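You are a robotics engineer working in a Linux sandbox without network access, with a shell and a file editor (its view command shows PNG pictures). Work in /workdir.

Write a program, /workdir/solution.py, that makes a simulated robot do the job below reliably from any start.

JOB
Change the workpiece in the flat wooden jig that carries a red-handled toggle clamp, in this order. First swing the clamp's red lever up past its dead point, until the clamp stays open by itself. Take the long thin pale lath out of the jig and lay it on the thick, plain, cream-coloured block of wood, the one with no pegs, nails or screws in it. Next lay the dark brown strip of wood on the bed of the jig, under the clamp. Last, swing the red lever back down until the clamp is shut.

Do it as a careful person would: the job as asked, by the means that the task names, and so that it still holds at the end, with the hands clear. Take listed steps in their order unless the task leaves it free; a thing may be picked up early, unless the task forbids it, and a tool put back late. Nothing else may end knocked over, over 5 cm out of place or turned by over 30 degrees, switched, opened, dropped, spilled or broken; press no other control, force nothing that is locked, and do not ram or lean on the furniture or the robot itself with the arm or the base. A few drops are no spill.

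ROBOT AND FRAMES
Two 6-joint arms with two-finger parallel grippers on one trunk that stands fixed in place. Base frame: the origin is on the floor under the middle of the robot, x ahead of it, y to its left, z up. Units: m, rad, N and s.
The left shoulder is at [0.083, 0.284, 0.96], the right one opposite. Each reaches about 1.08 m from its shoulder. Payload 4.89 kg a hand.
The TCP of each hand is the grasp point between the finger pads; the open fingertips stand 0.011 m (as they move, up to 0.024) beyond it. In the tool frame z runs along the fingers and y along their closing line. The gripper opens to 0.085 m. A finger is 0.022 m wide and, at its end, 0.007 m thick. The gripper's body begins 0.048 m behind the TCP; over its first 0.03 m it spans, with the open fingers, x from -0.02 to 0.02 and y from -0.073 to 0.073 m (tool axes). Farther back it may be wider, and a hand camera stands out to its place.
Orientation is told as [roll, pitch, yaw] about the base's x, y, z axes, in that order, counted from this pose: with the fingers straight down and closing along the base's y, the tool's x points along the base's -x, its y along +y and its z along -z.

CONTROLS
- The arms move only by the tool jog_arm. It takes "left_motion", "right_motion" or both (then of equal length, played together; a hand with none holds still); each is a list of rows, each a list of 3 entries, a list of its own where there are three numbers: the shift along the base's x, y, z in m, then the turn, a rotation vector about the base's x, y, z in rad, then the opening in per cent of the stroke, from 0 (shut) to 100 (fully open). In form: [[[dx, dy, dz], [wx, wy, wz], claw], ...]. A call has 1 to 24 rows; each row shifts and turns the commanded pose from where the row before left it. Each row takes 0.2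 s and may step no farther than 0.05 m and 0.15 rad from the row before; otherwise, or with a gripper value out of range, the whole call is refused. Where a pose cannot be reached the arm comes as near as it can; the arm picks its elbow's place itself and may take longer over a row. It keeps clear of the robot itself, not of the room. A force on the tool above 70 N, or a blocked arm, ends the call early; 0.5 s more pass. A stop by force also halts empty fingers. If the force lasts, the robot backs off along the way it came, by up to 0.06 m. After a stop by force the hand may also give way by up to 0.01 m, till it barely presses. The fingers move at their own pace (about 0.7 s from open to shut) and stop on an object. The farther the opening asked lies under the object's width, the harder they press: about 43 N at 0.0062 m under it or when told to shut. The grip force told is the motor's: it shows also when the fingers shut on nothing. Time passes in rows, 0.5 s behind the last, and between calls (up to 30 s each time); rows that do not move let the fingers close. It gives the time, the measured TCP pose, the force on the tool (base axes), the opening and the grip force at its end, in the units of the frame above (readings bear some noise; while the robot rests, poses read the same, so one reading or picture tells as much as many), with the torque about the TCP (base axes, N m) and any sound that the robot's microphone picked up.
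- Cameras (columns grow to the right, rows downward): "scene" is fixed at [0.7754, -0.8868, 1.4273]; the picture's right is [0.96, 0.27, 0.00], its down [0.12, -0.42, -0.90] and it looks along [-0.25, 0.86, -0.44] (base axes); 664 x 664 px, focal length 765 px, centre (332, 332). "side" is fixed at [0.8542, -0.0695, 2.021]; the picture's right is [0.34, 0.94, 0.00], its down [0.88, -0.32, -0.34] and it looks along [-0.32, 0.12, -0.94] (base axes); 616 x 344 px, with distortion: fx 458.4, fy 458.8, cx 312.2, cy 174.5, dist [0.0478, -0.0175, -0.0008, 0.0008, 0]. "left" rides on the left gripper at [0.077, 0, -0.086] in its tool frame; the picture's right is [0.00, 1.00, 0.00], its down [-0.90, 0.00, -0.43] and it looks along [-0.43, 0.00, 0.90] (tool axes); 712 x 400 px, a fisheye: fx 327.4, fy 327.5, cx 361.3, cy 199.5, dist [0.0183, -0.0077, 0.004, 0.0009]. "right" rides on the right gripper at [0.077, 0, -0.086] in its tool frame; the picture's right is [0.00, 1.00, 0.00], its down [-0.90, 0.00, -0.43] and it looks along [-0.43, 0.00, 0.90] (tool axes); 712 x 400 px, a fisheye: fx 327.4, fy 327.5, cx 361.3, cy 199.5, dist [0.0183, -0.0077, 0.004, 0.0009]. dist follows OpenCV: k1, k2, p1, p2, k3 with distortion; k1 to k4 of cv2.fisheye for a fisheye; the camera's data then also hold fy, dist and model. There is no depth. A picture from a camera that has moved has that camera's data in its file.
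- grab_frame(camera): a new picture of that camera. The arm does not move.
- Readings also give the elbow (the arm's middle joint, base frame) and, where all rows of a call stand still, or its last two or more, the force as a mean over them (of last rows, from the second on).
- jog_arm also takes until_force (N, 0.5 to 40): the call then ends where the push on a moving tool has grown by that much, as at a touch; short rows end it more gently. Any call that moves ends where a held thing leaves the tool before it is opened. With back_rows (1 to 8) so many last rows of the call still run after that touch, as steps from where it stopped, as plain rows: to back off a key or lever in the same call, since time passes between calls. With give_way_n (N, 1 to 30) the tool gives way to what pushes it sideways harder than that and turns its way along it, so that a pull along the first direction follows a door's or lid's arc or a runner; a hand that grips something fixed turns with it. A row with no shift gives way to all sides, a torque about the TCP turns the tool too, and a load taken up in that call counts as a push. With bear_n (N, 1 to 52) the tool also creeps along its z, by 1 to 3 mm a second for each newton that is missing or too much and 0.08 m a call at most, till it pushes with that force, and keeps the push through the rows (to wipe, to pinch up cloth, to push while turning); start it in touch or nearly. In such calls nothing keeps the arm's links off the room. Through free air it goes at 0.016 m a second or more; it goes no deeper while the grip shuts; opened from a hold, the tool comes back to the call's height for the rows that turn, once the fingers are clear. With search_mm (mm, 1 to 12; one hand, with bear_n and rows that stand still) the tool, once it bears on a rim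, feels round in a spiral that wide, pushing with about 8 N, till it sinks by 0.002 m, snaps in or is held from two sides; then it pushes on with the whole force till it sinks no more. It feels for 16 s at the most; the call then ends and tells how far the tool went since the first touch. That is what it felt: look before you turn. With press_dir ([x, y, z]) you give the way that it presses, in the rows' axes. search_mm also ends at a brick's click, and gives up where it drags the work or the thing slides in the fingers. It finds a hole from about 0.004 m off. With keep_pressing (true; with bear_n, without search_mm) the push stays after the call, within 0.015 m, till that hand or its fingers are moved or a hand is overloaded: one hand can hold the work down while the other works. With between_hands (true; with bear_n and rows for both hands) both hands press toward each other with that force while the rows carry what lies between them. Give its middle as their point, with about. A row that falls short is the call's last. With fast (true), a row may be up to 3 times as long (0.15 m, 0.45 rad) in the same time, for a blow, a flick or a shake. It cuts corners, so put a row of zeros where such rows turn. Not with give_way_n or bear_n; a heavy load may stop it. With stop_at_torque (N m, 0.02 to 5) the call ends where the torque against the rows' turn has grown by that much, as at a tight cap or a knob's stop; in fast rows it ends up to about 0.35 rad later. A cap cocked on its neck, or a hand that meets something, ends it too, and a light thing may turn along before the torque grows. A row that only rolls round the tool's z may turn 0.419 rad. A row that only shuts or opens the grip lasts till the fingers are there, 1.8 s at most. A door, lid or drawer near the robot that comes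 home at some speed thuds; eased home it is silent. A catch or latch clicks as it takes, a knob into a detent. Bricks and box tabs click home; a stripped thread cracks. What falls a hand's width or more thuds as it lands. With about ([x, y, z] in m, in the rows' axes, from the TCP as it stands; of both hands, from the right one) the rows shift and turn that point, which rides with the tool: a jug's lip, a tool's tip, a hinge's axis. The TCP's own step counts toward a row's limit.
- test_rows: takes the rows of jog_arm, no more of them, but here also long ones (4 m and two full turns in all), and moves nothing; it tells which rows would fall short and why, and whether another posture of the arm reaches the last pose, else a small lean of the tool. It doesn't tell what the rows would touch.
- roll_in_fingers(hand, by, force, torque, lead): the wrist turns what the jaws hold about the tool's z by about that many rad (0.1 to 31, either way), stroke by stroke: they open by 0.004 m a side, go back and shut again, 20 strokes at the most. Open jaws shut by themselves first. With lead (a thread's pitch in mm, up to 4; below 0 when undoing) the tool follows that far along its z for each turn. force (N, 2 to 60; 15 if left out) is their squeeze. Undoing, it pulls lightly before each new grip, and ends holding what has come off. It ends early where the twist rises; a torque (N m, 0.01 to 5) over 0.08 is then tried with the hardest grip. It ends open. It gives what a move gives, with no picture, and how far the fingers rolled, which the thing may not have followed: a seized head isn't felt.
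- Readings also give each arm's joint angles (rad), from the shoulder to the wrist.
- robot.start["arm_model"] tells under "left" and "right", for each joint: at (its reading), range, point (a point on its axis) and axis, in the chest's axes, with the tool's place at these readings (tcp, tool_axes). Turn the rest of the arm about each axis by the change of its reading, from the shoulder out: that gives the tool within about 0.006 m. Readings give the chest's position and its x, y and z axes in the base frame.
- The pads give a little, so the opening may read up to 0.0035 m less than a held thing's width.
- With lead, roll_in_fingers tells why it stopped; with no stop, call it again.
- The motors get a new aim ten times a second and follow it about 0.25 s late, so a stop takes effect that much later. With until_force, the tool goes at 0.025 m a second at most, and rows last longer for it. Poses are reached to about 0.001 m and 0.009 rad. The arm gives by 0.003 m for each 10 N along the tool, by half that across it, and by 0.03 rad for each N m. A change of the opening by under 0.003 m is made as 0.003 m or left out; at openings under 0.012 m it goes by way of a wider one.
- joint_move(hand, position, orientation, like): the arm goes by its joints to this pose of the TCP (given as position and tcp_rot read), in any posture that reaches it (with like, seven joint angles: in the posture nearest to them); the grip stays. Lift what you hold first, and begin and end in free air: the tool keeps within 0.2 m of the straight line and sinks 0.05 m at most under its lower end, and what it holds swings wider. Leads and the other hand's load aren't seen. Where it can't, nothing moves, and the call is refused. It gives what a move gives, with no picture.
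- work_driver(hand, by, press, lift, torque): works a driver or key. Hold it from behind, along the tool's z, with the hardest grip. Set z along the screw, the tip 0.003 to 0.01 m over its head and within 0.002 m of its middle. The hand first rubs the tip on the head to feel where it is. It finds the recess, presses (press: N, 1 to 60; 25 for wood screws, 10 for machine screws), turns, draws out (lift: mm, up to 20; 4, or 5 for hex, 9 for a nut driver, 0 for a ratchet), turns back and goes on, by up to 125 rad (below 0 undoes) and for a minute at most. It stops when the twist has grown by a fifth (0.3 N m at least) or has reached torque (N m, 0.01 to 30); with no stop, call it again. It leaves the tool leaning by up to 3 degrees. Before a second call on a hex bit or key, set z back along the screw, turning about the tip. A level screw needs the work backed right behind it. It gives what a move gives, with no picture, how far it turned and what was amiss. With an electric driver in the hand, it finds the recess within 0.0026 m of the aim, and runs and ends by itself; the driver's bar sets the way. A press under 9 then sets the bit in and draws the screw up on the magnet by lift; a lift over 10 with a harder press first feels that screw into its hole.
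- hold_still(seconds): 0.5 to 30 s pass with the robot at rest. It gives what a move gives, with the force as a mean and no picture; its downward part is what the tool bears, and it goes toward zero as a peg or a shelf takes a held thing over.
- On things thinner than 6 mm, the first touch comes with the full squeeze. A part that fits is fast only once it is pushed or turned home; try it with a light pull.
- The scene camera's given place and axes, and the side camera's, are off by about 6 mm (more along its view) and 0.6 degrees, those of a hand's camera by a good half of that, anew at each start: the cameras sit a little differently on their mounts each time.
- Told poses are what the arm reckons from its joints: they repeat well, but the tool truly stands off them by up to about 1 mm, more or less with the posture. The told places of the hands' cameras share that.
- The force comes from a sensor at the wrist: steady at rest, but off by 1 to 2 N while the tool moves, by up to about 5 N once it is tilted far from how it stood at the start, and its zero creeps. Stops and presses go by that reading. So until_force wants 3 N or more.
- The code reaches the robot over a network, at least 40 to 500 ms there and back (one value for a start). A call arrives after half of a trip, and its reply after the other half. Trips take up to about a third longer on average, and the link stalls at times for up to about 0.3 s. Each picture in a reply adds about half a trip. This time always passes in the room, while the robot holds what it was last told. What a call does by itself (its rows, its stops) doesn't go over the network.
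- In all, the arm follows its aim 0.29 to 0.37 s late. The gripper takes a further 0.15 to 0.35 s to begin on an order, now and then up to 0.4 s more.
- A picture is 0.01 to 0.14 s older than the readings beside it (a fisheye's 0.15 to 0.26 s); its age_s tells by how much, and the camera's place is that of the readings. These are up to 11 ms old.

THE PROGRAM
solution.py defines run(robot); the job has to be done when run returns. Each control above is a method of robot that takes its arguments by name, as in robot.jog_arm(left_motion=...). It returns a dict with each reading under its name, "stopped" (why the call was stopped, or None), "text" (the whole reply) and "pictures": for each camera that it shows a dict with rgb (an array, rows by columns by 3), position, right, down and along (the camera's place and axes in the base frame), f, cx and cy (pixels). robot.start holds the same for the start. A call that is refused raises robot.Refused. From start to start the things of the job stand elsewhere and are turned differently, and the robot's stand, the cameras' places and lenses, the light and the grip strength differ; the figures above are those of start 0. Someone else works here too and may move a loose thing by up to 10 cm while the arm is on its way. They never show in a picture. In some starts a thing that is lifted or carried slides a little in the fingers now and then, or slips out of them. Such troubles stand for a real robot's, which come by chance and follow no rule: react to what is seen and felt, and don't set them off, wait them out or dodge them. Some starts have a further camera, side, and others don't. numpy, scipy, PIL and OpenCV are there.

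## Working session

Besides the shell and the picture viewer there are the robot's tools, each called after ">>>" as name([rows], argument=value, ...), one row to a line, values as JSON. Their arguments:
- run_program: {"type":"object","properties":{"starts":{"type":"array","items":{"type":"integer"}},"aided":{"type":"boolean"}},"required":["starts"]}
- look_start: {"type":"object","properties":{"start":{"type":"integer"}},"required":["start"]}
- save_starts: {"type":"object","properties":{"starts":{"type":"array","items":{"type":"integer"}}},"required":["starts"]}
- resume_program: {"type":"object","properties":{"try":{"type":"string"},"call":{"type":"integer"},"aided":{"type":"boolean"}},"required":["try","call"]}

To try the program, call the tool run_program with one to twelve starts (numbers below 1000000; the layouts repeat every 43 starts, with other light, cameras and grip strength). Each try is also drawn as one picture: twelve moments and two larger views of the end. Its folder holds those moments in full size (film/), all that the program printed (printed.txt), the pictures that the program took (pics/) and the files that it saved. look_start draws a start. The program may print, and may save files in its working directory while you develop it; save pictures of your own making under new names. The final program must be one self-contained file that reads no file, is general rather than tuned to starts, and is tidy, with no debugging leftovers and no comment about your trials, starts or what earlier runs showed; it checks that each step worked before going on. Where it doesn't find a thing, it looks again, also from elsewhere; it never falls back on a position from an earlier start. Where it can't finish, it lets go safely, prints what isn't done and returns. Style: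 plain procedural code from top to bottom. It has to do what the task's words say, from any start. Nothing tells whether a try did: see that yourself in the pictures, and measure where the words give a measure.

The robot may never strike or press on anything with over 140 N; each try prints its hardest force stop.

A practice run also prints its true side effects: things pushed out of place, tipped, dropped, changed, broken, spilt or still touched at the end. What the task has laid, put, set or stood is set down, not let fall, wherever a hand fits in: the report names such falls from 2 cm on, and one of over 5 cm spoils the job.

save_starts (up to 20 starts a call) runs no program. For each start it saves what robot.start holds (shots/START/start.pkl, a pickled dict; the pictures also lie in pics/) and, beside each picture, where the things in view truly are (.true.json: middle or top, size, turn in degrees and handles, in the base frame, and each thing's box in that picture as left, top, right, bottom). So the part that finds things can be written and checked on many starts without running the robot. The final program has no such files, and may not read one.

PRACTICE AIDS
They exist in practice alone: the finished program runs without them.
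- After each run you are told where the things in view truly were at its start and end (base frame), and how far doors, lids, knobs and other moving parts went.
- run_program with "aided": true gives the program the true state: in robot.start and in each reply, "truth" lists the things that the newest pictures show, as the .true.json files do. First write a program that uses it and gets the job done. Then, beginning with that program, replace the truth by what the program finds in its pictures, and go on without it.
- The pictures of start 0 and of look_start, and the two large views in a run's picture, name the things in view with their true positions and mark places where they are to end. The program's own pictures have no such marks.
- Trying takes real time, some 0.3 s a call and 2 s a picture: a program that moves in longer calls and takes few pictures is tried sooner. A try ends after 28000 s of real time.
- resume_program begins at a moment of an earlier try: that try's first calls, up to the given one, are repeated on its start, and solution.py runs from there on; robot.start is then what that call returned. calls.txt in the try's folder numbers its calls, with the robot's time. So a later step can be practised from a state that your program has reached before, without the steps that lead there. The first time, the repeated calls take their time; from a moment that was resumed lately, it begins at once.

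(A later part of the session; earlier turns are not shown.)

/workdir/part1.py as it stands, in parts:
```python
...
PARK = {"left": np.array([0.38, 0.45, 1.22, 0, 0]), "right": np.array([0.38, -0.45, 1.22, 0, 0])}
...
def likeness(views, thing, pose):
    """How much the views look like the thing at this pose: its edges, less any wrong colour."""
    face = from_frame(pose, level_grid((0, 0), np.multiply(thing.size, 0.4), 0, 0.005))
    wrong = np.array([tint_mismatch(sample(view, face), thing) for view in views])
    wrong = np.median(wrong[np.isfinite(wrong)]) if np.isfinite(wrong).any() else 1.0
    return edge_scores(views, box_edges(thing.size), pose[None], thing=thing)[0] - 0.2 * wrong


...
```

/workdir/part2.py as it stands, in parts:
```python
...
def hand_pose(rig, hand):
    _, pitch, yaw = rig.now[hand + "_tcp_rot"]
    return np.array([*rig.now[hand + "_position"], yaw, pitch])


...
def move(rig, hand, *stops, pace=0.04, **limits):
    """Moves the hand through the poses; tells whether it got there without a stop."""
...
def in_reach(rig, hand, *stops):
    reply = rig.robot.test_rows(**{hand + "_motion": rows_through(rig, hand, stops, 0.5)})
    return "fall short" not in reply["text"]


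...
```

View /workdir/runs/005_start2/film.png

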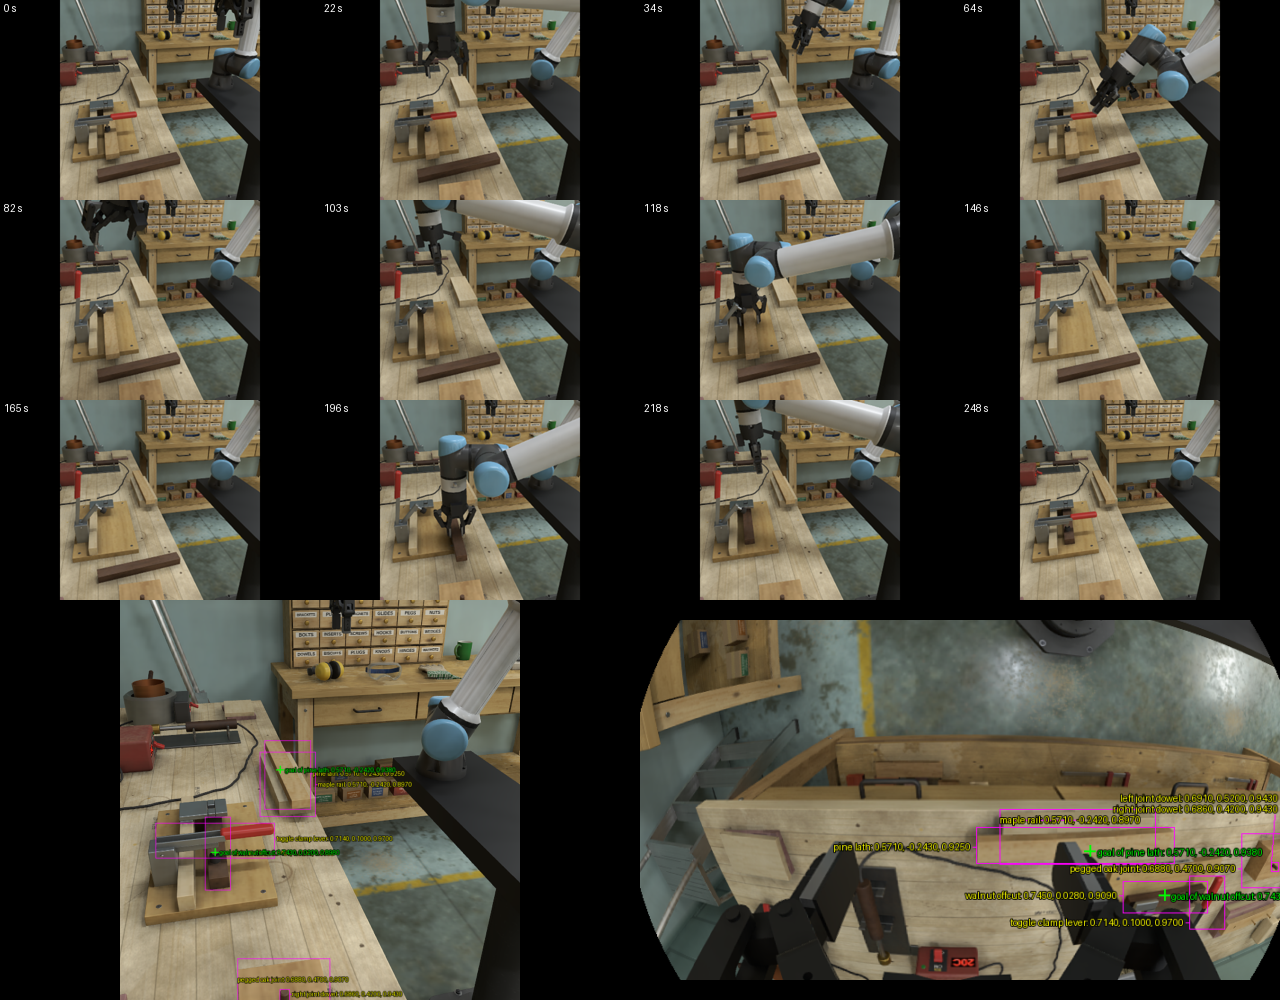

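```bash
cd /workdir && cat part1.py
```

```text
"""Change the workpiece in the toggle-clamp jig: open, lath onto the block, strip in, shut."""
import itertools
from types import SimpleNamespace

import cv2
import numpy as np
from scipy.optimize import least_squares
from scipy.spatial.transform import Rotation

# Loose things: length, width and height, and the colour relative to the bench top
# as log ratios (brightness, red over green, green over blue) with their leeway.
LATH = SimpleNamespace(name="lath", size=(0.36, 0.04, 0.02),
                       tint=(-0.12, 0.05, 0.09), leeway=(0.3, 0.1, 0.14))
STRIP = SimpleNamespace(name="strip", size=(0.239, 0.032, 0.022),
                        tint=(-0.65, 0.11, -0.05), leeway=(0.4, 0.14, 0.16))
BLOCK = SimpleNamespace(name="block", size=(0.28, 0.08, 0.035),
                        tint=(0.14, -0.04, -0.04), leeway=(0.25, 0.1, 0.12))
HANDLE = SimpleNamespace(name="handle", size=(0.09, 0.022, 0.016),
                         tint=(-0.6, 0.85, -0.05), leeway=(0.8, 0.45, 0.4))

# The jig's own frame: the origin is on the bench under the lever's pivot, and x runs
# from the shut handle toward the pivot. A part is (x0, x1, y0, y1, height of its top).
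BASE = (-0.17, 0.03, -0.25, 0.09, 0.018)
FENCE = (-0.045, -0.02, -0.25, 0.09, 0.046)
GUIDE = (-0.11, -0.021, -0.19, -0.13, 0.062)
GRIP = (-0.181, -0.091, -0.011, 0.011, 0.094)
PIVOT = np.array([0.0, 0.0, 0.076])
HANDLE_MIDDLE = np.array([-0.136, 0.0, 0.015])    # from the pivot, with the clamp shut
LEVER_OPEN = np.radians(80)

# The hand, in the tool frame.
DOWN = np.diag([-1.0, 1.0, -1.0])
CAMERA_AT = np.array([0.077, 0.0, -0.086])
CAMERA_AXES = np.array([[0, 1, 0], [-0.902, 0, -0.431], [-0.431, 0, 0.902]]).T
STROKE = 0.085
UP = np.array([0.0, 0.0, 1.0])

# Hand poses (x, y, z, yaw, pitch) out of the way, and for a first look over the bench.
PARK = {"left": np.array([0.38, 0.45, 1.22, 0, 0]), "right": np.array([0.38, -0.45, 1.22, 0, 0])}
SURVEY = {"left": [(0.54, 0.3, 1.2, 0, 0), (0.58, 0.15, 1.12, 0, -0.4), (0.68, 0.16, 1.18, -1.57, 0),
                   (0.62, 0.02, 1.16, 0, 0.25), (0.68, 0.1, 1.12, 1.57, 0)],
          "right": [(0.52, -0.3, 1.2, 0, 0), (0.52, -0.15, 1.12, 0, -0.4), (0.6, -0.1, 1.18, -1.57, 0),
                    (0.58, -0.05, 1.16, 0, 0.25), (0.6, -0.28, 1.12, 1.57, 0)]}
FOUND = 0.24    # the least likeness at which a thing counts as seen


class Unfinished(Exception):
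    """A step of the job cannot be done."""


# ---------------------------------------------------------------- geometry

def turn(x=0.0, y=0.0, z=0.0):
    return Rotation.from_rotvec([x, y, z]).as_matrix()


def heading(yaw):
    return np.array([np.cos(yaw), np.sin(yaw), 0.0])


def off_line(yaw, other):
    """The smaller signed angle from the line with direction `other` to the one with `yaw`."""
    return (yaw - other + np.pi / 2) % np.pi - np.pi / 2


def from_frame(pose, points):
    """Base-frame places of points given in a pose's frame; a pose is x, y, z, yaw, pitch."""
    return pose[:3] + np.asarray(points) @ (turn(z=pose[3]) @ turn(y=pose[4])).T


def into_frame(pose, points):
    return (np.asarray(points) - pose[:3]) @ turn(z=pose[3]) @ turn(y=pose[4])


# ---------------------------------------------------------------- hand cameras

def mounted(picture, mount):
    """The picture with its camera's place and axes, corrected by the mount's error."""
    axes = np.array([picture["right"], picture["down"], picture["along"]]).T
    return dict(picture, place=picture["position"] + axes @ mount[:3],
                axes=axes @ turn(*mount[3:]))


def lens(view, angle):
    """The fisheye's picture radius, in focal lengths, over the angle from its axis."""
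    return np.polyval([*view["dist"][::-1], 1.0], angle * angle)


def to_pixels(view, points):
    q = (points - view["place"]) @ view["axes"]
    across = np.maximum(np.hypot(q[..., 0], q[..., 1]), 1e-9)
    angle = np.arctan2(across, q[..., 2])
    scale = angle * lens(view, angle) / across
    return np.stack([view["cx"] + view["f"] * scale * q[..., 0],
                     view["cy"] + view["fy"] * scale * q[..., 1]], -1).astype(np.float32)


def clear_pixels(view, opening, held):
    """Where the picture shows the room, and not the fingers or the thing they hold."""
    row, column = np.indices(view["rgb"].shape[:2])
    a, b = (column - view["cx"]) / view["f"], (row - view["cy"]) / view["fy"]
    radius = np.maximum(np.hypot(a, b), 1e-9)
    angle = radius / lens(view, radius)
    rays = np.stack([a / radius * np.sin(angle), b / radius * np.sin(angle), np.cos(angle)], -1)
    rays = rays @ CAMERA_AXES.T
    clear = angle < 1.04
    for face in (0.016, -0.016):
        way = (face - CAMERA_AT[0]) / np.minimum(rays[..., 0], -1e-6)
        y, z = np.abs(way * rays[..., 1]), CAMERA_AT[2] + way * rays[..., 2]
        clear &= ~((z < 0.035 - 0.13 * opening) & (y < 0.1)
                   & ((y > opening / 2 - 0.009) | (z < -0.03)))
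    if held:
        clear &= np.abs(rays[..., 1]) * 0.09 > (opening / 2 + 0.009) * rays[..., 2]
    return clear


def make_view(picture, mount, opening=STROKE, held=False):
    """Adds the log colours relative to the bench top, NaN where the room is hidden."""
    view = mounted(picture, mount)
    clear = clear_pixels(view, opening, held)
    log = np.log(cv2.GaussianBlur(picture["rgb"].astype(np.float32), (0, 0), 0.7) + 8)
    wood = clear & (log[..., 0] > log[..., 1]) & (log[..., 1] > log[..., 2] + 0.08)
    log -= np.median(log[wood if wood.any() else clear], axis=0)
    log[~clear] = np.nan
    return dict(view, log=log)


def sample(view, points):
    """The view's log colours at base-frame points, an array of three or more dimensions."""
    pixels = to_pixels(view, points).reshape(len(points), -1, 2)
    colours = cv2.remap(view["log"], pixels, None, cv2.INTER_LINEAR, borderValue=(np.nan,) * 3)
    return colours.reshape(points.shape)


def level_grid(middle, half, z, step):
    x, y = (middle[i] + np.arange(-half[i], half[i], step) for i in (0, 1))
    return np.stack(np.meshgrid(x, y, [z], indexing="ij"), -1)[:, :, 0]


def mean_seen(values, axis):
    """The mean of what isn't NaN, and zero where all is."""
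    return np.nansum(values, axis) / np.maximum(np.isfinite(values).sum(axis), 1)


def features(picture, z):
    """Bearings in the camera's axes, and descriptors, of the picture's spots as seen from above."""
    view = make_view(picture, np.zeros(6))
    step = 0.001
    grid = level_grid(view["place"], (0.36, 0.42), z, step)
    top = sample(view, grid).mean(-1)
    seen = cv2.erode(np.isfinite(top).astype(np.uint8), np.ones((15, 15)))
    grey = np.clip(170 + 130 * np.nan_to_num(top), 0, 255).astype(np.uint8)
    sift = cv2.SIFT_create(nfeatures=2500, contrastThreshold=0.008, edgeThreshold=7, sigma=2.2)
    spots = [cv2.KeyPoint(*k.pt, k.size, 0, 0, k.octave)
             for k in {k.pt: k for k in sift.detect(grey, seen)}.values()]
    spots, descriptors = sift.compute(grey, spots)
    rays = grid[0, 0] + step * np.array([[k.pt[1], k.pt[0], 0] for k in spots]) - view["place"]
    return rays @ view["axes"] / np.linalg.norm(rays, axis=1)[:, None], descriptors


def calibrate(pictures):
    """The mount error that makes a hand camera's pictures agree, and the bench's height.

    Returns None if the pictures share too few spots."""
    level = np.mean([p["position"][2] for p in pictures]) - 0.35
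    found = [features(p, level) for p in pictures]
    matches = [(i, j, found[i][0][best.queryIdx], found[j][0][best.trainIdx])
               for i, j in itertools.combinations(range(len(pictures)), 2)
               for best, second in cv2.BFMatcher().knnMatch(found[i][1], found[j][1], k=2)
               if best.distance < 0.8 * second.distance]
    if not matches:
        return None
    first, other, ray_a, ray_b = map(np.array, zip(*matches))

    def crossings(mount):
        views = [mounted(p, mount) for p in pictures]
        places, axes = np.array([v["place"] for v in views]), np.array([v["axes"] for v in views])
        a, b = np.einsum("nij,nj->ni", axes[first], ray_a), np.einsum("nij,nj->ni", axes[other], ray_b)
        normal, between = np.cross(a, b), places[other] - places[first]
        sine = np.maximum(np.linalg.norm(normal, axis=1), 1e-6)
        way = (np.cross(between, b) * normal).sum(1) / sine ** 2
        return (between * normal).sum(1) / sine, way, places[first, 2] + way * a[:, 2]

    gap, way, _ = crossings(np.zeros(6))
    keep = (np.abs(gap) < 0.025) & (way > 0.15) & (way < 0.7)
    usual = np.array([0.004] * 3 + [0.007] * 3)
    error = np.zeros(6)
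    for loss in ("soft_l1", "cauchy"):
        error = least_squares(lambda e: np.r_[crossings(e * usual)[0][keep] / way[keep] / 0.002, e],
                              error, loss=loss).x
    gap, _, z = crossings(error * usual)
    z = z[keep & (np.abs(gap) < 0.0015)]
    if len(z) < 60:
        return None
    commonest = z[np.argmax((np.abs(z[:, None] - z) < 0.003).sum(1))]
    return error * usual, np.median(z[np.abs(z - commonest) < 0.005])


# ---------------------------------------------------------------- finding things
# A thing's pose is that of the middle of its top face, with x along its length.

def tint_mismatch(colours, thing):
    """From 0 for the thing's own colour to 1 for quite another."""
    red, green, blue = np.moveaxis(colours, -1, 0)
    tint = np.stack([(red + green + blue) / 3, red - green, green - blue], -1)
    square = (((tint - thing.tint) / thing.leeway) ** 2).sum(-1)
    return square / (1 + square)


def rough_poses(views, thing, middle, half, z, count=4):
    """The likeliest poses at which a plain top face of the thing's size and colour lies at z."""
    step = 0.0025
    grid = level_grid(middle, half, z, step)
    layers = []
    for view in views:
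        top = sample(view, grid)
        dx, dy = (cv2.Sobel(top, -1, *order, scale=1 / 8) for order in ((0, 1), (1, 0)))
        xx, yy, xy = (dx * dx).sum(-1), (dy * dy).sum(-1), (dx * dy).sum(-1)
        square = xx + yy + 1e-9
        edge = np.sqrt(square) / (np.sqrt(square) + 0.04)
        layers.append([edge * (xx - yy) / square, edge * 2 * xy / square,
                       1 - 0.5 * edge - 0.6 * tint_mismatch(top, thing)])
    cosine, sine, plain = mean_seen(np.array(layers), 0).astype(np.float32)

    length, width = thing.size[:2]
    n = int(np.hypot(length, width) / 2 / step) + 2
    x, y = (np.indices((2 * n + 1, 2 * n + 1)) - n) * step
    yaws = np.arange(0, np.pi, min(0.012 / length, 0.1))
    scores = []
    for yaw in yaws:
        along = np.abs(x * np.cos(yaw) + y * np.sin(yaw)) - length / 2
        across = np.abs(y * np.cos(yaw) - x * np.sin(yaw)) - width / 2
        ends, sides = (np.abs(along) < step) & (across < 0), (np.abs(across) < step) & (along < 0)
        inside = (along < -2 * step) & (across < -2 * step)
        outline = 0.3 * ends / ends.sum() - 0.7 * sides / sides.sum()
        aligned = cosine * np.cos(2 * yaw) + sine * np.sin(2 * yaw)
        scores.append(sum(cv2.filter2D(layer, cv2.CV_32F, kernel, borderType=cv2.BORDER_CONSTANT)
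                          for layer, kernel in ((aligned, outline), (plain, inside / inside.sum()))))
    best, best_yaw = np.max(scores, 0), yaws[np.argmax(scores, 0)]
    poses = []
    for _ in range(count):
        cell = np.unravel_index(np.argmax(best), best.shape)
        poses.append(np.array([*grid[cell], best_yaw[cell], 0.0]))
        best[np.linalg.norm(grid - grid[cell], axis=-1) < 0.015] = -np.inf
    return poses


def box_edges(size, top=(0, 0, 0)):
    """Short pieces of a box's top and foot edges: points, outward normal, is foot, weight."""
    pieces = []
    for axis, side, drop in itertools.product((0, 1), (-1, 1), {0, size[2]}):
        count = max(1, round(size[axis] / 0.045))
        points = np.zeros((count * 6, 3))
        points[:, axis] = np.linspace(-0.5, 0.5, count * 6) * (size[axis] - 0.008)
        points[:, 1 - axis] = side * size[1 - axis] / 2
        points[:, 2] = -drop
        weight = (0.5 if drop else 1.0) / np.sqrt(count)
        pieces += [(piece + top, side * np.eye(3)[1 - axis], drop > 0, weight)
                   for piece in points.reshape(count, 6, 3)]
    return pieces


def edge_scores(views, edges, poses, gap=0.0012, thing=None):
    """For each pose, from 0 to 1, how well the edges fall on steps of colour in the views.

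    With a thing, a top edge counts only as far as it has that thing's colour on its inside."""
    points, normals, foot, weight = map(np.array, zip(*edges))
    turns = Rotation.from_euler("ZY", poses[:, 3:]).as_matrix().transpose(0, 2, 1)
    points = points @ turns[:, None] + poses[:, None, None, :3]
    normals = (normals @ turns)[:, :, None]
    steps = []
    for view in views:
        step = sample(view, points + gap * normals) - sample(view, points - gap * normals)
        step = np.linalg.norm(step.mean(2), axis=-1)
        step /= step + 0.15
        if thing:
            inside = sample(view, points[:, :, 1::3] - 0.005 * normals).mean(2)
            step *= np.where(foot, 0.8, 1 - tint_mismatch(inside, thing) ** 2)
        step[foot & (((view["place"] - points) * normals).sum(-1)[..., 0] < 0)] = np.nan
        steps.append(step)
    steps = np.array(steps)
    weight = weight * (np.isfinite(steps).any(0) | ~foot)
    return (mean_seen(steps, 0) * weight).sum(1) / weight.sum(1)


def fit_edges(views, edges, pose, thing=None, tilted=False):
    """Shifts and turns the pose to where its edges fit best; `tilted` frees height and pitch."""
    radius = max(np.linalg.norm(piece[0][0, :2]) for piece in edges)
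    free = (-1, 0, 1)
    rise = free if tilted else (0,)
    moves = np.array(list(itertools.product(free, free, rise, free, rise))) / [1, 1, 1, radius, radius]
    for stride, gap in ((0.003, 0.003), (0.0015, 0.002), (0.0006, 0.0012)):
        for _ in range(8):
            poses = pose + stride * moves
            best = np.argmax(edge_scores(views, edges, poses, gap, thing))
            pose = poses[best]
            if not moves[best].any():
                break
    return pose


def fit_thing(views, thing, pose, tilted=False):
    """The best pose of the thing near this one, or along its length from it, and its likeness."""
    edges = box_edges(thing.size)
    pose = fit_edges(views, edges, pose, thing, tilted)
    slid = np.tile(pose, (81, 1))
    slid[:, :3] = from_frame(pose, np.outer(np.linspace(-0.1, 0.1, 81), (1, 0, 0)))
    pose = slid[np.argmax(edge_scores(views, edges, slid, 0.002, thing))]
    pose = fit_edges(views, edges, pose, thing, tilted)
    return pose, likeness(views, thing, pose)


def likeness(views, thing, pose):
    """How much the views look like the thing at this pose: its edges, less any wrong colour."""
    face = from_frame(pose, level_grid((0, 0), np.multiply(thing.size, 0.4), 0, 0.005))
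    wrong = np.array([tint_mismatch(sample(view, face), thing) for view in views])
    wrong = np.median(wrong[np.isfinite(wrong)]) if np.isfinite(wrong).any() else 1.0
    return edge_scores(views, box_edges(thing.size), pose[None], thing=thing)[0] - 0.2 * wrong


def find_thing(views, thing, middle, half, floors):
    """The best pose of the thing in that area, lying at one of these heights, and its likeness."""
    fits = [fit_thing(views, thing, rough) for floor in floors
            for rough in rough_poses(views, thing, middle, half, floor + thing.size[2])]
    return max(fits, key=lambda fit: fit[1])


def find_jig(views, middle, half, bench):
    """The jig's frame, from its shut red handle and the edges of its parts, and their fit."""
    edges = [piece for x0, x1, y0, y1, top in (BASE, FENCE, GUIDE, GRIP)
             for piece in box_edges((x1 - x0, y1 - y0, 0), ((x0 + x1) / 2, (y0 + y1) / 2, top))]
    frames = []
    for handle in rough_poses(views, HANDLE, middle, half, bench + GRIP[4], count=2):
        handle = fit_edges(views, box_edges((*HANDLE.size[:2], 0)), handle)
        for yaw in (handle[3], handle[3] - np.pi):
            yaws = yaw + np.arange(-0.1, 0.1, 0.01)
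            rough = np.array([[*(handle[:2] - HANDLE_MIDDLE[0] * heading(a)[:2]), bench, a, 0.0]
                              for a in yaws])
            rough = rough[np.argmax(edge_scores(views, edges, rough, 0.003))]
            frames.append(fit_edges(views, edges, rough))
    scores = edge_scores(views, edges, np.array(frames))
    return frames[np.argmax(scores)], scores.max()


def lever_angle(views, jig):
    """The angle at which the handle's outline covers red in every view, or None."""
    angles = np.radians(np.arange(-4, 88, 0.5))
    corners = np.array(list(itertools.product((-0.5, 0.5), repeat=3))) * HANDLE.size + HANDLE_MIDDLE
    cover = np.ones(len(angles))
    for view in views:
        red = view["log"][..., 0] - view["log"][..., 1] > 0.3
        for i, angle in enumerate(angles):
            pixels = to_pixels(view, from_frame(jig, PIVOT + corners @ turn(y=angle).T))
            outline = cv2.fillConvexPoly(np.zeros(red.shape, np.uint8),
                                         np.int32(16 * cv2.convexHull(pixels)), 1, shift=4)
            cover[i] *= red[outline > 0].sum() / max(outline.sum(), 1)
    return angles[np.argmax(cover)] if cover.max() > 0.5 ** len(views) else None
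```

```bash
cd /workdir && cat part2.py && cat devtail.py && cat lib_dev.py
```

```text
# ---------------------------------------------------------------- moving the hands
# A hand's pose is x, y, z, yaw, pitch of its TCP. Its frame has z back along the fingers and
# the camera on the -x side, so a pitch below zero points the fingers away from the camera.

def tool_axes(pose):
    return turn(z=pose[3]) @ turn(y=pose[4]) @ DOWN


def hand_pose(rig, hand):
    _, pitch, yaw = rig.now[hand + "_tcp_rot"]
    return np.array([*rig.now[hand + "_position"], yaw, pitch])


def shifted(pose, shift):
    return np.r_[pose[:3] + shift, pose[3:]]


def rows_through(rig, hand, stops, pace):
    """Rows that lead the hand through these poses, with at most `pace` metres in each."""
    here = hand_pose(rig, hand)
    axes = Rotation.from_euler("xyz", rig.now[hand + "_tcp_rot"]).as_matrix() @ DOWN
    claw = float(np.clip(100 * rig.opening[hand] / STROKE, 0, 100))
    rows = []
    for stop in stops:
        way = stop - here
        count = max(np.linalg.norm(way[:3]) / pace, np.linalg.norm(way[3:]) / (3 * pace), 1)
        for pose in np.linspace(here, stop, int(np.ceil(count)) + 1)[1:]:
            swing = Rotation.from_matrix(tool_axes(pose) @ axes.T).as_rotvec()
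            rows.append([(pose - here)[:3].tolist(), swing.tolist(), claw])
            here, axes = pose, tool_axes(pose)
    return rows


def move(rig, hand, *stops, pace=0.04, **limits):
    """Moves the hand through the poses; tells whether it got there without a stop."""
    rows = rows_through(rig, hand, stops, pace)
    for first in range(0, len(rows), 24):
        rig.now = rig.robot.jog_arm(**{hand + "_motion": rows[first:first + 24]}, **limits)
        if rig.now["stopped"]:
            return False
    return True


def in_reach(rig, hand, *stops):
    reply = rig.robot.test_rows(**{hand + "_motion": rows_through(rig, hand, stops, 0.5)})
    return "fall short" not in reply["text"]


def set_fingers(rig, hand, opening):
    rig.opening[hand] = opening
    move(rig, hand, hand_pose(rig, hand))


def holds(rig, hand, width):
    return rig.opening[hand] == 0 and abs(rig.now[hand + "_opening"] - width + 0.001) < 0.005


def clear_of_jig(rig, pose):
    """The pose moved up and toward the robot, into the space where the hands travel freely."""
    x, y, z = into_frame(rig.jig, pose[:3])
    return np.r_[from_frame(rig.jig, (min(x, -0.14), y, max(z, 0.18))), pose[3:]]


def travel(rig, hand, pose):
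    """Takes the empty hand to a pose in free space, with the other hand out of its way."""
    other = "right" if hand == "left" else "left"
    if np.linalg.norm(hand_pose(rig, other)[:3] - PARK[other][:3]) > 0.03:
        move(rig, other, PARK[other])
    move(rig, hand, pose, pose, pose)


def withdraw(rig, hand):
    """Lifts the open fingers off what stands between them and leaves the work."""
    above = shifted(hand_pose(rig, hand), 0.035 * UP)
    move(rig, hand, above, pace=0.012)
    move(rig, hand, clear_of_jig(rig, above), pace=0.03)


# ---------------------------------------------------------------- looking

def snapshot(rig, hand):
    return rig.robot.grab_frame(camera=hand)["pictures"][hand]


def view_now(rig, hand):
    opening = rig.now[hand + "_opening"]
    return make_view(snapshot(rig, hand), rig.mount[hand], opening, rig.opening[hand] == 0)


def viewpoint(target, yaw, pitch, distance):
    """The hand pose whose camera has the target at that distance, well clear of the fingers."""
    camera = CAMERA_AT @ DOWN
    return np.r_[from_frame(np.r_[target, yaw, pitch], distance * np.array([-0.22, 0, 0.975]) - camera),
                 yaw, pitch]


def survey(rig, hand):
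    """Pictures the bench from five sides and calibrates the hand's camera on them."""
    pictures = []
    for shift in ((0, 0, 0), (-0.04, 0.05, 0.02), (0.02, -0.05, -0.02)):
        for pose in SURVEY[hand]:
            travel(rig, hand, shifted(np.array(pose), shift))
            pictures.append(snapshot(rig, hand))
        result = calibrate(pictures[-10:])
        if result:
            rig.mount[hand] = result[0]
            return [make_view(picture, result[0]) for picture in pictures], result[1]
    raise Unfinished(f"the {hand} camera shows too little of the bench")


def look_at(rig, target, spread=0.07, distance=0.27):
    """Two fresh views of a place on the bench, by the nearer hand."""
    hand = "left" if target[1] > -0.05 else "right"
    rig.opening[hand] = STROKE
    views = []
    for side, pitch in ((1, -0.2), (-1, 0.1)):
        aim = target + side * spread * heading(rig.jig[3] + np.pi / 2)
        pose = clear_of_jig(rig, viewpoint(aim, rig.jig[3], pitch, distance))
        travel(rig, hand, pose)
        views.append(view_now(rig, hand))
    return views


def floors_near(rig, thing, place, half):
    """The heights at which the thing could be lying in that area."""
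    floors = [rig.jig[2]]
    x, y, _ = into_frame(rig.jig, place)
    if BASE[0] - half < x < BASE[1] + half and BASE[2] - half < y < BASE[3] + half:
        floors.append(rig.jig[2] + BASE[4])
    if thing is not BLOCK and np.all(np.abs(into_frame(rig.block, place))[:2]
                                     < np.divide(BLOCK.size[:2], 2) + half):
        floors.append(rig.block[2])
    return floors


def locate(rig, thing, last):
    """Finds the thing anew: where it was last, then round there, then from farther off."""
    for half, spread, distance in ((0.12, 0.07, 0.27), (0.2, 0.15, 0.33), (0.35, 0.25, 0.38)):
        views = look_at(rig, last[:3], spread, distance)
        pose, score = max(fit_thing(views, thing, last),
                          find_thing(views, thing, last, (half + 0.2, half + 0.2),
                                     floors_near(rig, thing, last[:3], half)),
                          key=lambda fit: fit[1])
        tilted, tilted_score = fit_thing(views, thing, pose, tilted=True)
        if tilted_score > score + 0.05:
            pose, score = tilted, tilted_score
        note("locate", thing.name, pose, score, tilted, tilted_score)
        if score > FOUND:
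            return pose
    raise Unfinished(f"the {thing.name} is not to be seen")


def measure_lever(rig):
    rig.opening["left"] = STROKE
    for yaw in (-1.2, -0.8, 0.6):
        middle = from_frame(rig.jig, (-0.08, 0, 0.16))
        travel(rig, "left", viewpoint(middle, rig.jig[3] + yaw, -0.5, 0.33))
        angle = lever_angle([view_now(rig, "left")], rig.jig)
        note("lever", angle and np.degrees(angle))
        if angle is not None:
            return angle
    raise Unfinished("the red handle is not to be seen")


# ---------------------------------------------------------------- the lever

def on_handle(rig, angle, back=0.0):
    """The hand pose with the pads round the handle, or that far back from it."""
    pads = np.r_[from_frame(rig.jig, PIVOT + turn(y=angle) @ (-0.15, 0, 0.015)), rig.jig[3], -0.7]
    return np.r_[from_frame(pads, (0, 0, 0.005 + back)), pads[3:]]


def swing_lever(rig, start, end):
    """Takes the handle between the pads and leads it along its arc; it turns between them."""
    rig.opening["left"] = 0.048
    travel(rig, "left", on_handle(rig, start, 0.15))
    move(rig, "left", on_handle(rig, start, 0.045))
    if move(rig, "left", on_handle(rig, start), pace=0.005, until_force=10):
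        set_fingers(rig, "left", 0)
    if holds(rig, "left", HANDLE.size[1]):
        move(rig, "left", *(on_handle(rig, angle) for angle in np.linspace(start, end, 24)[1:]))
    set_fingers(rig, "left", 0.048)
    here = hand_pose(rig, "left")
    move(rig, "left", np.r_[from_frame(here, (0, 0, 0.15)), here[3:]], pace=0.025)


def set_lever(rig, angle, goal):
    """Swings the lever from its angle till it is seen to stay at the goal with the hand off it."""
    for _ in range(4):
        swing_lever(rig, angle, goal if goal else np.radians(-1.5))
        angle = measure_lever(rig)
        if abs(angle - goal) < np.radians(8 if goal else 3):
            return
    raise Unfinished(f"the lever stays at {np.degrees(angle):.0f} degrees")


# ---------------------------------------------------------------- taking and laying

def outline_in_jig(rig, thing, pose):
    """Points along the thing's two long sides, in the jig's frame."""
    length, width, _ = thing.size
    points = [(x, y, 0) for x in np.linspace(-length / 2, length / 2, 25) for y in (-width / 2, width / 2)]
    return into_frame(rig.jig, from_frame(pose, points))


def facing_left(rig, pose):
    """The same pose, told so that a hand on it has its camera to the right or toward the robot."""
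    yaw = rig.jig[3] + 0.9 + off_line(pose[3], rig.jig[3] + 0.9)
    return np.r_[pose[:3], yaw, pose[4] * np.sign(np.cos(yaw - pose[3]))]


def hand_on(thing, pose, along, lean):
    """The hand pose that grips the thing this far from its middle, the fingertips just off its floor."""
    depth = 0.0255 + 0.011 * abs(lean) - thing.size[2]
    return np.r_[from_frame(pose, (along, 0, depth)), pose[3], pose[4] - lean]


def choose_hand(rig, thing, poses, along, hands):
    """The first hand, and the least lean, that reach the thing at all these poses with room to spare."""
    for lean, hand in itertools.product((0, 0.12, 0.24, 0.34), hands):
        tilt = lean if hand == "right" else -lean
        stops = [shifted(hand_on(thing, pose, along, tilt), (0.008, 0, 0.035)) for pose in poses]
        if in_reach(rig, hand, *stops):
            return hand, tilt
    raise Unfinished(f"the {thing.name} is out of reach")


def has_moved(rig, hand, thing, pose):
    """Whether the hand's camera now shows the thing clearly better somewhere else."""
    views = [view_now(rig, hand)]
    there = likeness(views, thing, fit_edges(views, box_edges(thing.size), pose, thing))
    best, score = find_thing(views, thing, pose, (0.3, 0.3), [pose[2] - thing.size[2]])
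    note("moved?", thing.name, likeness(views, thing, pose), there, score, into_frame(pose, best[:3]))
    return score > likeness(views, thing, pose) + 0.12


def take(rig, hand, thing, pose, along, lean):
    """Grips the thing; tells whether the fingers have it."""
    grip = hand_on(thing, pose, along, lean)
    above = shifted(grip, 0.035 * UP)
    rig.opening[hand] = thing.size[1] + 0.014
    travel(rig, hand, clear_of_jig(rig, above))
    if has_moved(rig, hand, thing, pose):
        return False
    move(rig, hand, shifted(above, 0.02 * (clear_of_jig(rig, above) - above)[:3] / 0.1), above, above, pace=0.025)
    has_moved(rig, hand, thing, pose)
    if move(rig, hand, grip, pace=0.003, until_force=5):
        set_fingers(rig, hand, 0)
        if holds(rig, hand, thing.size[1]):
            return True
    let_go(rig, hand, thing)
    return False


def let_go(rig, hand, thing):
    set_fingers(rig, hand, thing.size[1] + 0.014)
    withdraw(rig, hand)


def set_down(rig, hand, pose, spare=0.006):
    """Lowers the held thing till it is borne; tells whether that happened by the pose's height."""
    return not move(rig, hand, shifted(pose, -spare * UP), pace=0.0015, until_force=4)


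def way_out(rig, thing, pose, height):
    """Poses that take the thing out from under the guide, if it is there, and up to that height."""
    x, y, _ = outline_in_jig(rig, thing, pose).T
    way = []
    if np.any((x > GUIDE[0] - 0.012) & (y < GUIDE[3] + 0.01) & (y > GUIDE[2] - 0.01)):
        pull = x[y > GUIDE[2] - 0.01].max() - GUIDE[0] + 0.014
        way = [shifted(pose, 0.004 * UP), shifted(pose, 0.004 * UP - pull * heading(rig.jig[3]))]
        pose = way[-1]
    return way + [np.r_[pose[:2], max(rig.jig[2] + height + thing.size[2], pose[2] + 0.006), pose[3], 0]]


def carry(rig, hand, thing, way, along, lean, pace=0.015):
    """Leads the held thing through these poses; tells whether it is still held."""
    arrived = move(rig, hand, *(hand_on(thing, pose, along, lean) for pose in way), pace=pace)
    return arrived and holds(rig, hand, thing.size[1])


def last_place(rig, hand, thing, pose):
    """Where to look for the thing after it has left the hand."""
    here = hand_pose(rig, hand)
    return np.r_[here[:2], pose[2], here[3], 0]


def lath_on_block(rig, lath):
    x, y, z = into_frame(rig.block, lath[:3])
    return (abs(x) < 0.035 and abs(y) < 0.014 and abs(z - LATH.size[2]) < 0.007
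            and abs(off_line(lath[3], rig.block[3])) < 0.12)


def shift_lath(rig, lath):
    """One go at carrying the lath onto the block; returns about where it is afterwards."""
    lath = facing_left(rig, lath)
    goal = shifted(facing_left(rig, rig.block), LATH.size[2] * UP)
    along = grip_offset(rig, lath)
    hand, lean = choose_hand(rig, LATH, (lath, goal), along, ("right", "left"))
    note("hand", hand, lean, along)
    if not take(rig, hand, LATH, lath, along, lean):
        return lath
    way = way_out(rig, LATH, lath, BLOCK.size[2] + 0.01)
    over = shifted(goal, 0.01 * UP)
    beside = np.r_[from_frame(over, (0, -0.075, 0)), over[3:]]
    if carry(rig, hand, LATH, way, along, lean, 0.008) and carry(rig, hand, LATH, [beside, beside, beside], along, lean):
        has_moved(rig, hand, BLOCK, rig.block)
        if carry(rig, hand, LATH, [over, over, over], along, lean):
            has_moved(rig, hand, BLOCK, rig.block)
            set_down(rig, hand, hand_on(LATH, goal, along, lean))
    lath = last_place(rig, hand, LATH, goal)
    let_go(rig, hand, LATH)
    return lath


def grip_offset(rig, pose):
    """How far along from its middle to grip a thing: in the jig, between the guide and the clamp."""
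    x, y, _ = into_frame(rig.jig, pose[:3])
    if x > GUIDE[0] - 0.03 and BASE[2] < y < BASE[3]:
        return np.clip(y, -0.095, -0.068) - y
    return 0.0


def in_jig(rig, x, y, height, yaw=np.pi / 2):
    return np.r_[from_frame(rig.jig, (x, y, height)), rig.jig[3] + yaw, 0]


def strip_under_clamp(rig, strip):
    x, y, z = into_frame(rig.jig, strip[:3])
    return (abs(x + 0.083) < 0.008 and abs(y + 0.072) < 0.025
            and abs(z - BASE[4] - STRIP.size[2]) < 0.007
            and abs(off_line(strip[3], rig.jig[3] + np.pi / 2)) < 0.1)


def shift_strip(rig, strip):
    """One go at carrying the strip onto the bed; returns about where it is afterwards."""
    strip = facing_left(rig, strip)
    lying = BASE[4] + STRIP.size[2]
    goal, front = in_jig(rig, -0.083, -0.072, lying), in_jig(rig, -0.142, -0.072, lying)
    along = grip_offset(rig, strip)
    hand, lean = choose_hand(rig, STRIP, (strip, goal), along, ("left", "right"))
    note("hand", hand, lean, along)
    if not take(rig, hand, STRIP, strip, along, lean):
        return strip
    way = way_out(rig, STRIP, strip, BASE[4] + 0.012)
    x, y, z = into_frame(rig.jig, way[-1][:3])
    yaw = strip[3] - rig.jig[3]
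    if y > BASE[3] and outline_in_jig(rig, STRIP, strip)[:, 0].max() > FENCE[0] - 0.025:
        way += [in_jig(rig, x, 0.15, z, 0), in_jig(rig, -0.19, 0.12, z, 0), in_jig(rig, -0.19, 0.12, z)]
    elif y > 0.1:
        way += [in_jig(rig, x, 0.1, z, yaw), in_jig(rig, min(x, -0.19), 0.1, z)]
    way.append(shifted(front, 0.012 * UP))
    if carry(rig, hand, STRIP, way, along, lean):
        set_down(rig, hand, hand_on(STRIP, front, along, lean))
        low = hand_pose(rig, hand)[2] - hand_on(STRIP, front, along, lean)[2]
        note("low", low)
        way = [shifted(pose, (low + 0.004) * UP) for pose in (front, goal)]
        if carry(rig, hand, STRIP, way, along, lean, 0.005):
            set_down(rig, hand, hand_on(STRIP, goal, along, lean))
    strip = last_place(rig, hand, STRIP, goal)
    let_go(rig, hand, STRIP)
    return strip


# ---------------------------------------------------------------- the job

def find_everything(rig):
    left_views, left_bench = survey(rig, "left")
    right_views, right_bench = survey(rig, "right")
    bench = (left_bench + right_bench) / 2
    views = left_views + right_views
    middle, half = (0.68, 0.05), (0.35, 0.7)
    rig.jig, score = find_jig(left_views, middle, half, bench)
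    note("jig", rig.jig, score, left_bench, right_bench, rig.mount)
    rig.block, score = find_thing(views, BLOCK, middle, half, [bench])
    note("block", rig.block, score)
    strip, score = find_thing(left_views, STRIP, middle, half, [bench])
    note("strip", strip, score)
    lath, score = fit_thing(left_views, LATH, in_jig(rig, -0.085, -0.08, BASE[4] + LATH.size[2]))
    note("lath", lath, score)
    return lath, strip


def run(robot):
    rig = SimpleNamespace(robot=robot, now=robot.start, mount={}, jig=None, block=None,
                          opening={"left": STROKE, "right": STROKE})
    try:
        lath, strip = find_everything(rig)
        set_lever(rig, 0.0, LEVER_OPEN)
        for _ in range(6):
            rig.block = locate(rig, BLOCK, rig.block)
            lath = locate(rig, LATH, lath)
            if lath_on_block(rig, lath):
                break
            lath = shift_lath(rig, lath)
        for _ in range(6):
            strip = locate(rig, STRIP, strip)
            if strip_under_clamp(rig, strip):
                break
            strip = shift_strip(rig, strip)
        set_lever(rig, LEVER_OPEN, 0.0)
    except Unfinished as trouble:
        print("Not done:", trouble)
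    travel(rig, "left", PARK["left"])


# ---- development wrapper
import traceback, json
_LOG = []
_ST = {'n': 0, 'truth': {}}
def _fmt(a):
    if isinstance(a, np.ndarray): return '[' + ' '.join('%.4f' % v for v in a.ravel()) + ']'
    if isinstance(a, (float, np.floating)): return '%.3f' % a
    if isinstance(a, dict): return ' '.join(k + _fmt(v) for k, v in a.items())
    return str(a)
def note(*a):
    _LOG.append('  # ' + ' '.join(_fmt(x) for x in a))
class _Proxy:
    def __init__(s, r): s._r = r; s.start = r.start; s.Refused = r.Refused
    def __getattr__(s, name):
        def call(**kw):
            r = getattr(s._r, name)(**kw); _ST['n'] += 1
            h = 'left' if 'left_motion' in kw else 'right'
            if name == 'jog_arm':
                rows = kw[h + '_motion']
                extra = [l for l in r['text'].split('\n') if not l.startswith(('left_', 'right_', 'chest', 'clock', 'left joints', 'right joints'))]
                _LOG.append('%d %.1f %s n%d c%.0f %s p%s r%s F%s T%s o%.4f g%.0f %s %s' % (_ST['n'], r['clock'], h[0], len(rows), rows[-1][2], {k: v for k, v in kw.items() if 'motion' not in k} or '', r[h + '_position'], r[h + '_tcp_rot'], r[h + '_force'], r[h + '_ft_torque'], r[h + '_opening'], r[h + '_finger_force'], 'STOP ' + r['stopped'] if r['stopped'] else '', extra or ''))
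            elif name == 'test_rows': _LOG.append('%d test %s %s' % (_ST['n'], h, r['text'][:100]))
            else:
                _LOG.append('%d %s %s' % (_ST['n'], name, kw))
                for t in r.get('truth') or []:
                    if t['name'] in ('pine lath', 'maple rail', 'walnut offcut', 'toggle clamp lever'):
                        k = (t['centre'], t.get('yaw'), t.get('tilt'), t.get('now'))
                        if _ST['truth'].get(t['name']) != k: _ST['truth'][t['name']] = k; _LOG.append('  = %s %s' % (t['name'], k))
            return r
        return call
_run = run
def run(robot):
    try: _run(_Proxy(robot))
    except Exception: _LOG.append(traceback.format_exc()); print(traceback.format_exc()[-600:])
    finally: open('log.txt', 'w').write('\n'.join(_LOG) + '\n')
import json,glob,pickle,numpy as np
def truth(s):
    T={}
    for f in glob.glob(f'/workdir/shots/{s}/pics/*.true.json'):
        for t in json.load(open(f))['things']:
            T.setdefault(t['name'],t)
    return T
def start(s): return pickle.load(open(f'/workdir/shots/{s}/start.pkl','rb'))

import cv2
def project(cam,P):
    P=np.atleast_2d(np.asarray(P,float))-np.asarray(cam['position'])
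    x=P@np.asarray(cam['right']); y=P@np.asarray(cam['down']); z=P@np.asarray(cam['along'])
    fy=cam.get('fy',cam['f'])
    if cam.get('model')=='fisheye':
        r=np.hypot(x,y); th=np.arctan2(r,z); k=cam['dist']
        td=th*(1+k[0]*th**2+k[1]*th**4+k[2]*th**6+k[3]*th**8)
        s=td/np.maximum(r,1e-9); a,b=x*s,y*s
    else:
        a,b=x/z,y/z
        if 'dist' in cam:
            k1,k2,p1,p2,k3=cam['dist']; r2=a*a+b*b; g=1+k1*r2+k2*r2**2+k3*r2**3
            a,b=a*g+2*p1*a*b+p2*(r2+2*a*a), b*g+p1*(r2+2*b*b)+2*p2*a*b
    return np.stack([cam['cx']+cam['f']*a,cam['cy']+fy*b],1)

from PIL import Image
import os
def pics(run,cam=None,first=False):
    out=[]
    for f in sorted(glob.glob(f'/workdir/runs/{run}/pics/*.png')):
        b=os.path.basename(f)[:-4]
        if cam and not b.endswith(cam): continue
        if b.startswith('000') and not first: continue
        c=json.load(open(f[:-4]+'.json'))
        c={k:(np.array(v) if isinstance(v,list) else v) for k,v in c.items()}
        c['rgb']=np.array(Image.open(f).convert('RGB')); c['name']=b
        out.append(c)
    return out
def sheet(ims,cols,path='/workdir/pics/m.png',scale=1):
    ims=[Image.fromarray(np.clip(i,0,255).astype(np.uint8)).convert('RGB') if not isinstance(i,Image.Image) else i for i in ims]
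    if scale!=1: ims=[i.resize((int(i.width*scale),int(i.height*scale)),Image.LANCZOS) for i in ims]
    w=max(i.width for i in ims); h=max(i.height for i in ims)
    W=Image.new('RGB',(w*cols,h*((len(ims)+cols-1)//cols)))
    for k,i in enumerate(ims): W.paste(i,((k%cols)*w,(k//cols)*h))
    W.save(path)
```

```bash
cd /workdir && python - <<'E'
s=open('part2.py').read()
s=s.replace('''def travel(rig, hand, pose):
    """Takes the empty hand to a pose in free space, with the other hand out of its way."""
    other = "right" if hand == "left" else "left"
    if np.linalg.norm(hand_pose(rig, other)[:3] - PARK[other][:3]) > 0.03:
        move(rig, other, PARK[other])
    move(rig, hand, pose, pose, pose)
''','''def make_room_for(rig, hand):
    other = "right" if hand == "left" else "left"
    if np.linalg.norm(hand_pose(rig, other)[:3] - PARK[other][:3]) > 0.03:
        move(rig, other, PARK[other])


def travel(rig, hand, pose):
    """Takes the empty hand to a pose in free space, with the other hand out of its way."""
    make_room_for(rig, hand)
    move(rig, hand, pose, pose, pose)
''')
s=s.replace('''        if in_reach(rig, hand, *stops):
            return hand, tilt''','''        make_room_for(rig, hand)
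        if in_reach(rig, hand, *stops):
            return hand, tilt''')
s=s.replace("return score > likeness(views, thing, pose) + 0.12","return score > max(likeness(views, thing, pose) + 0.15, 0.3)")
open('part2.py','w').write(s)
E
cat part1.py part2.py devtail.py > solution.py; nproc
```

```text
2
```

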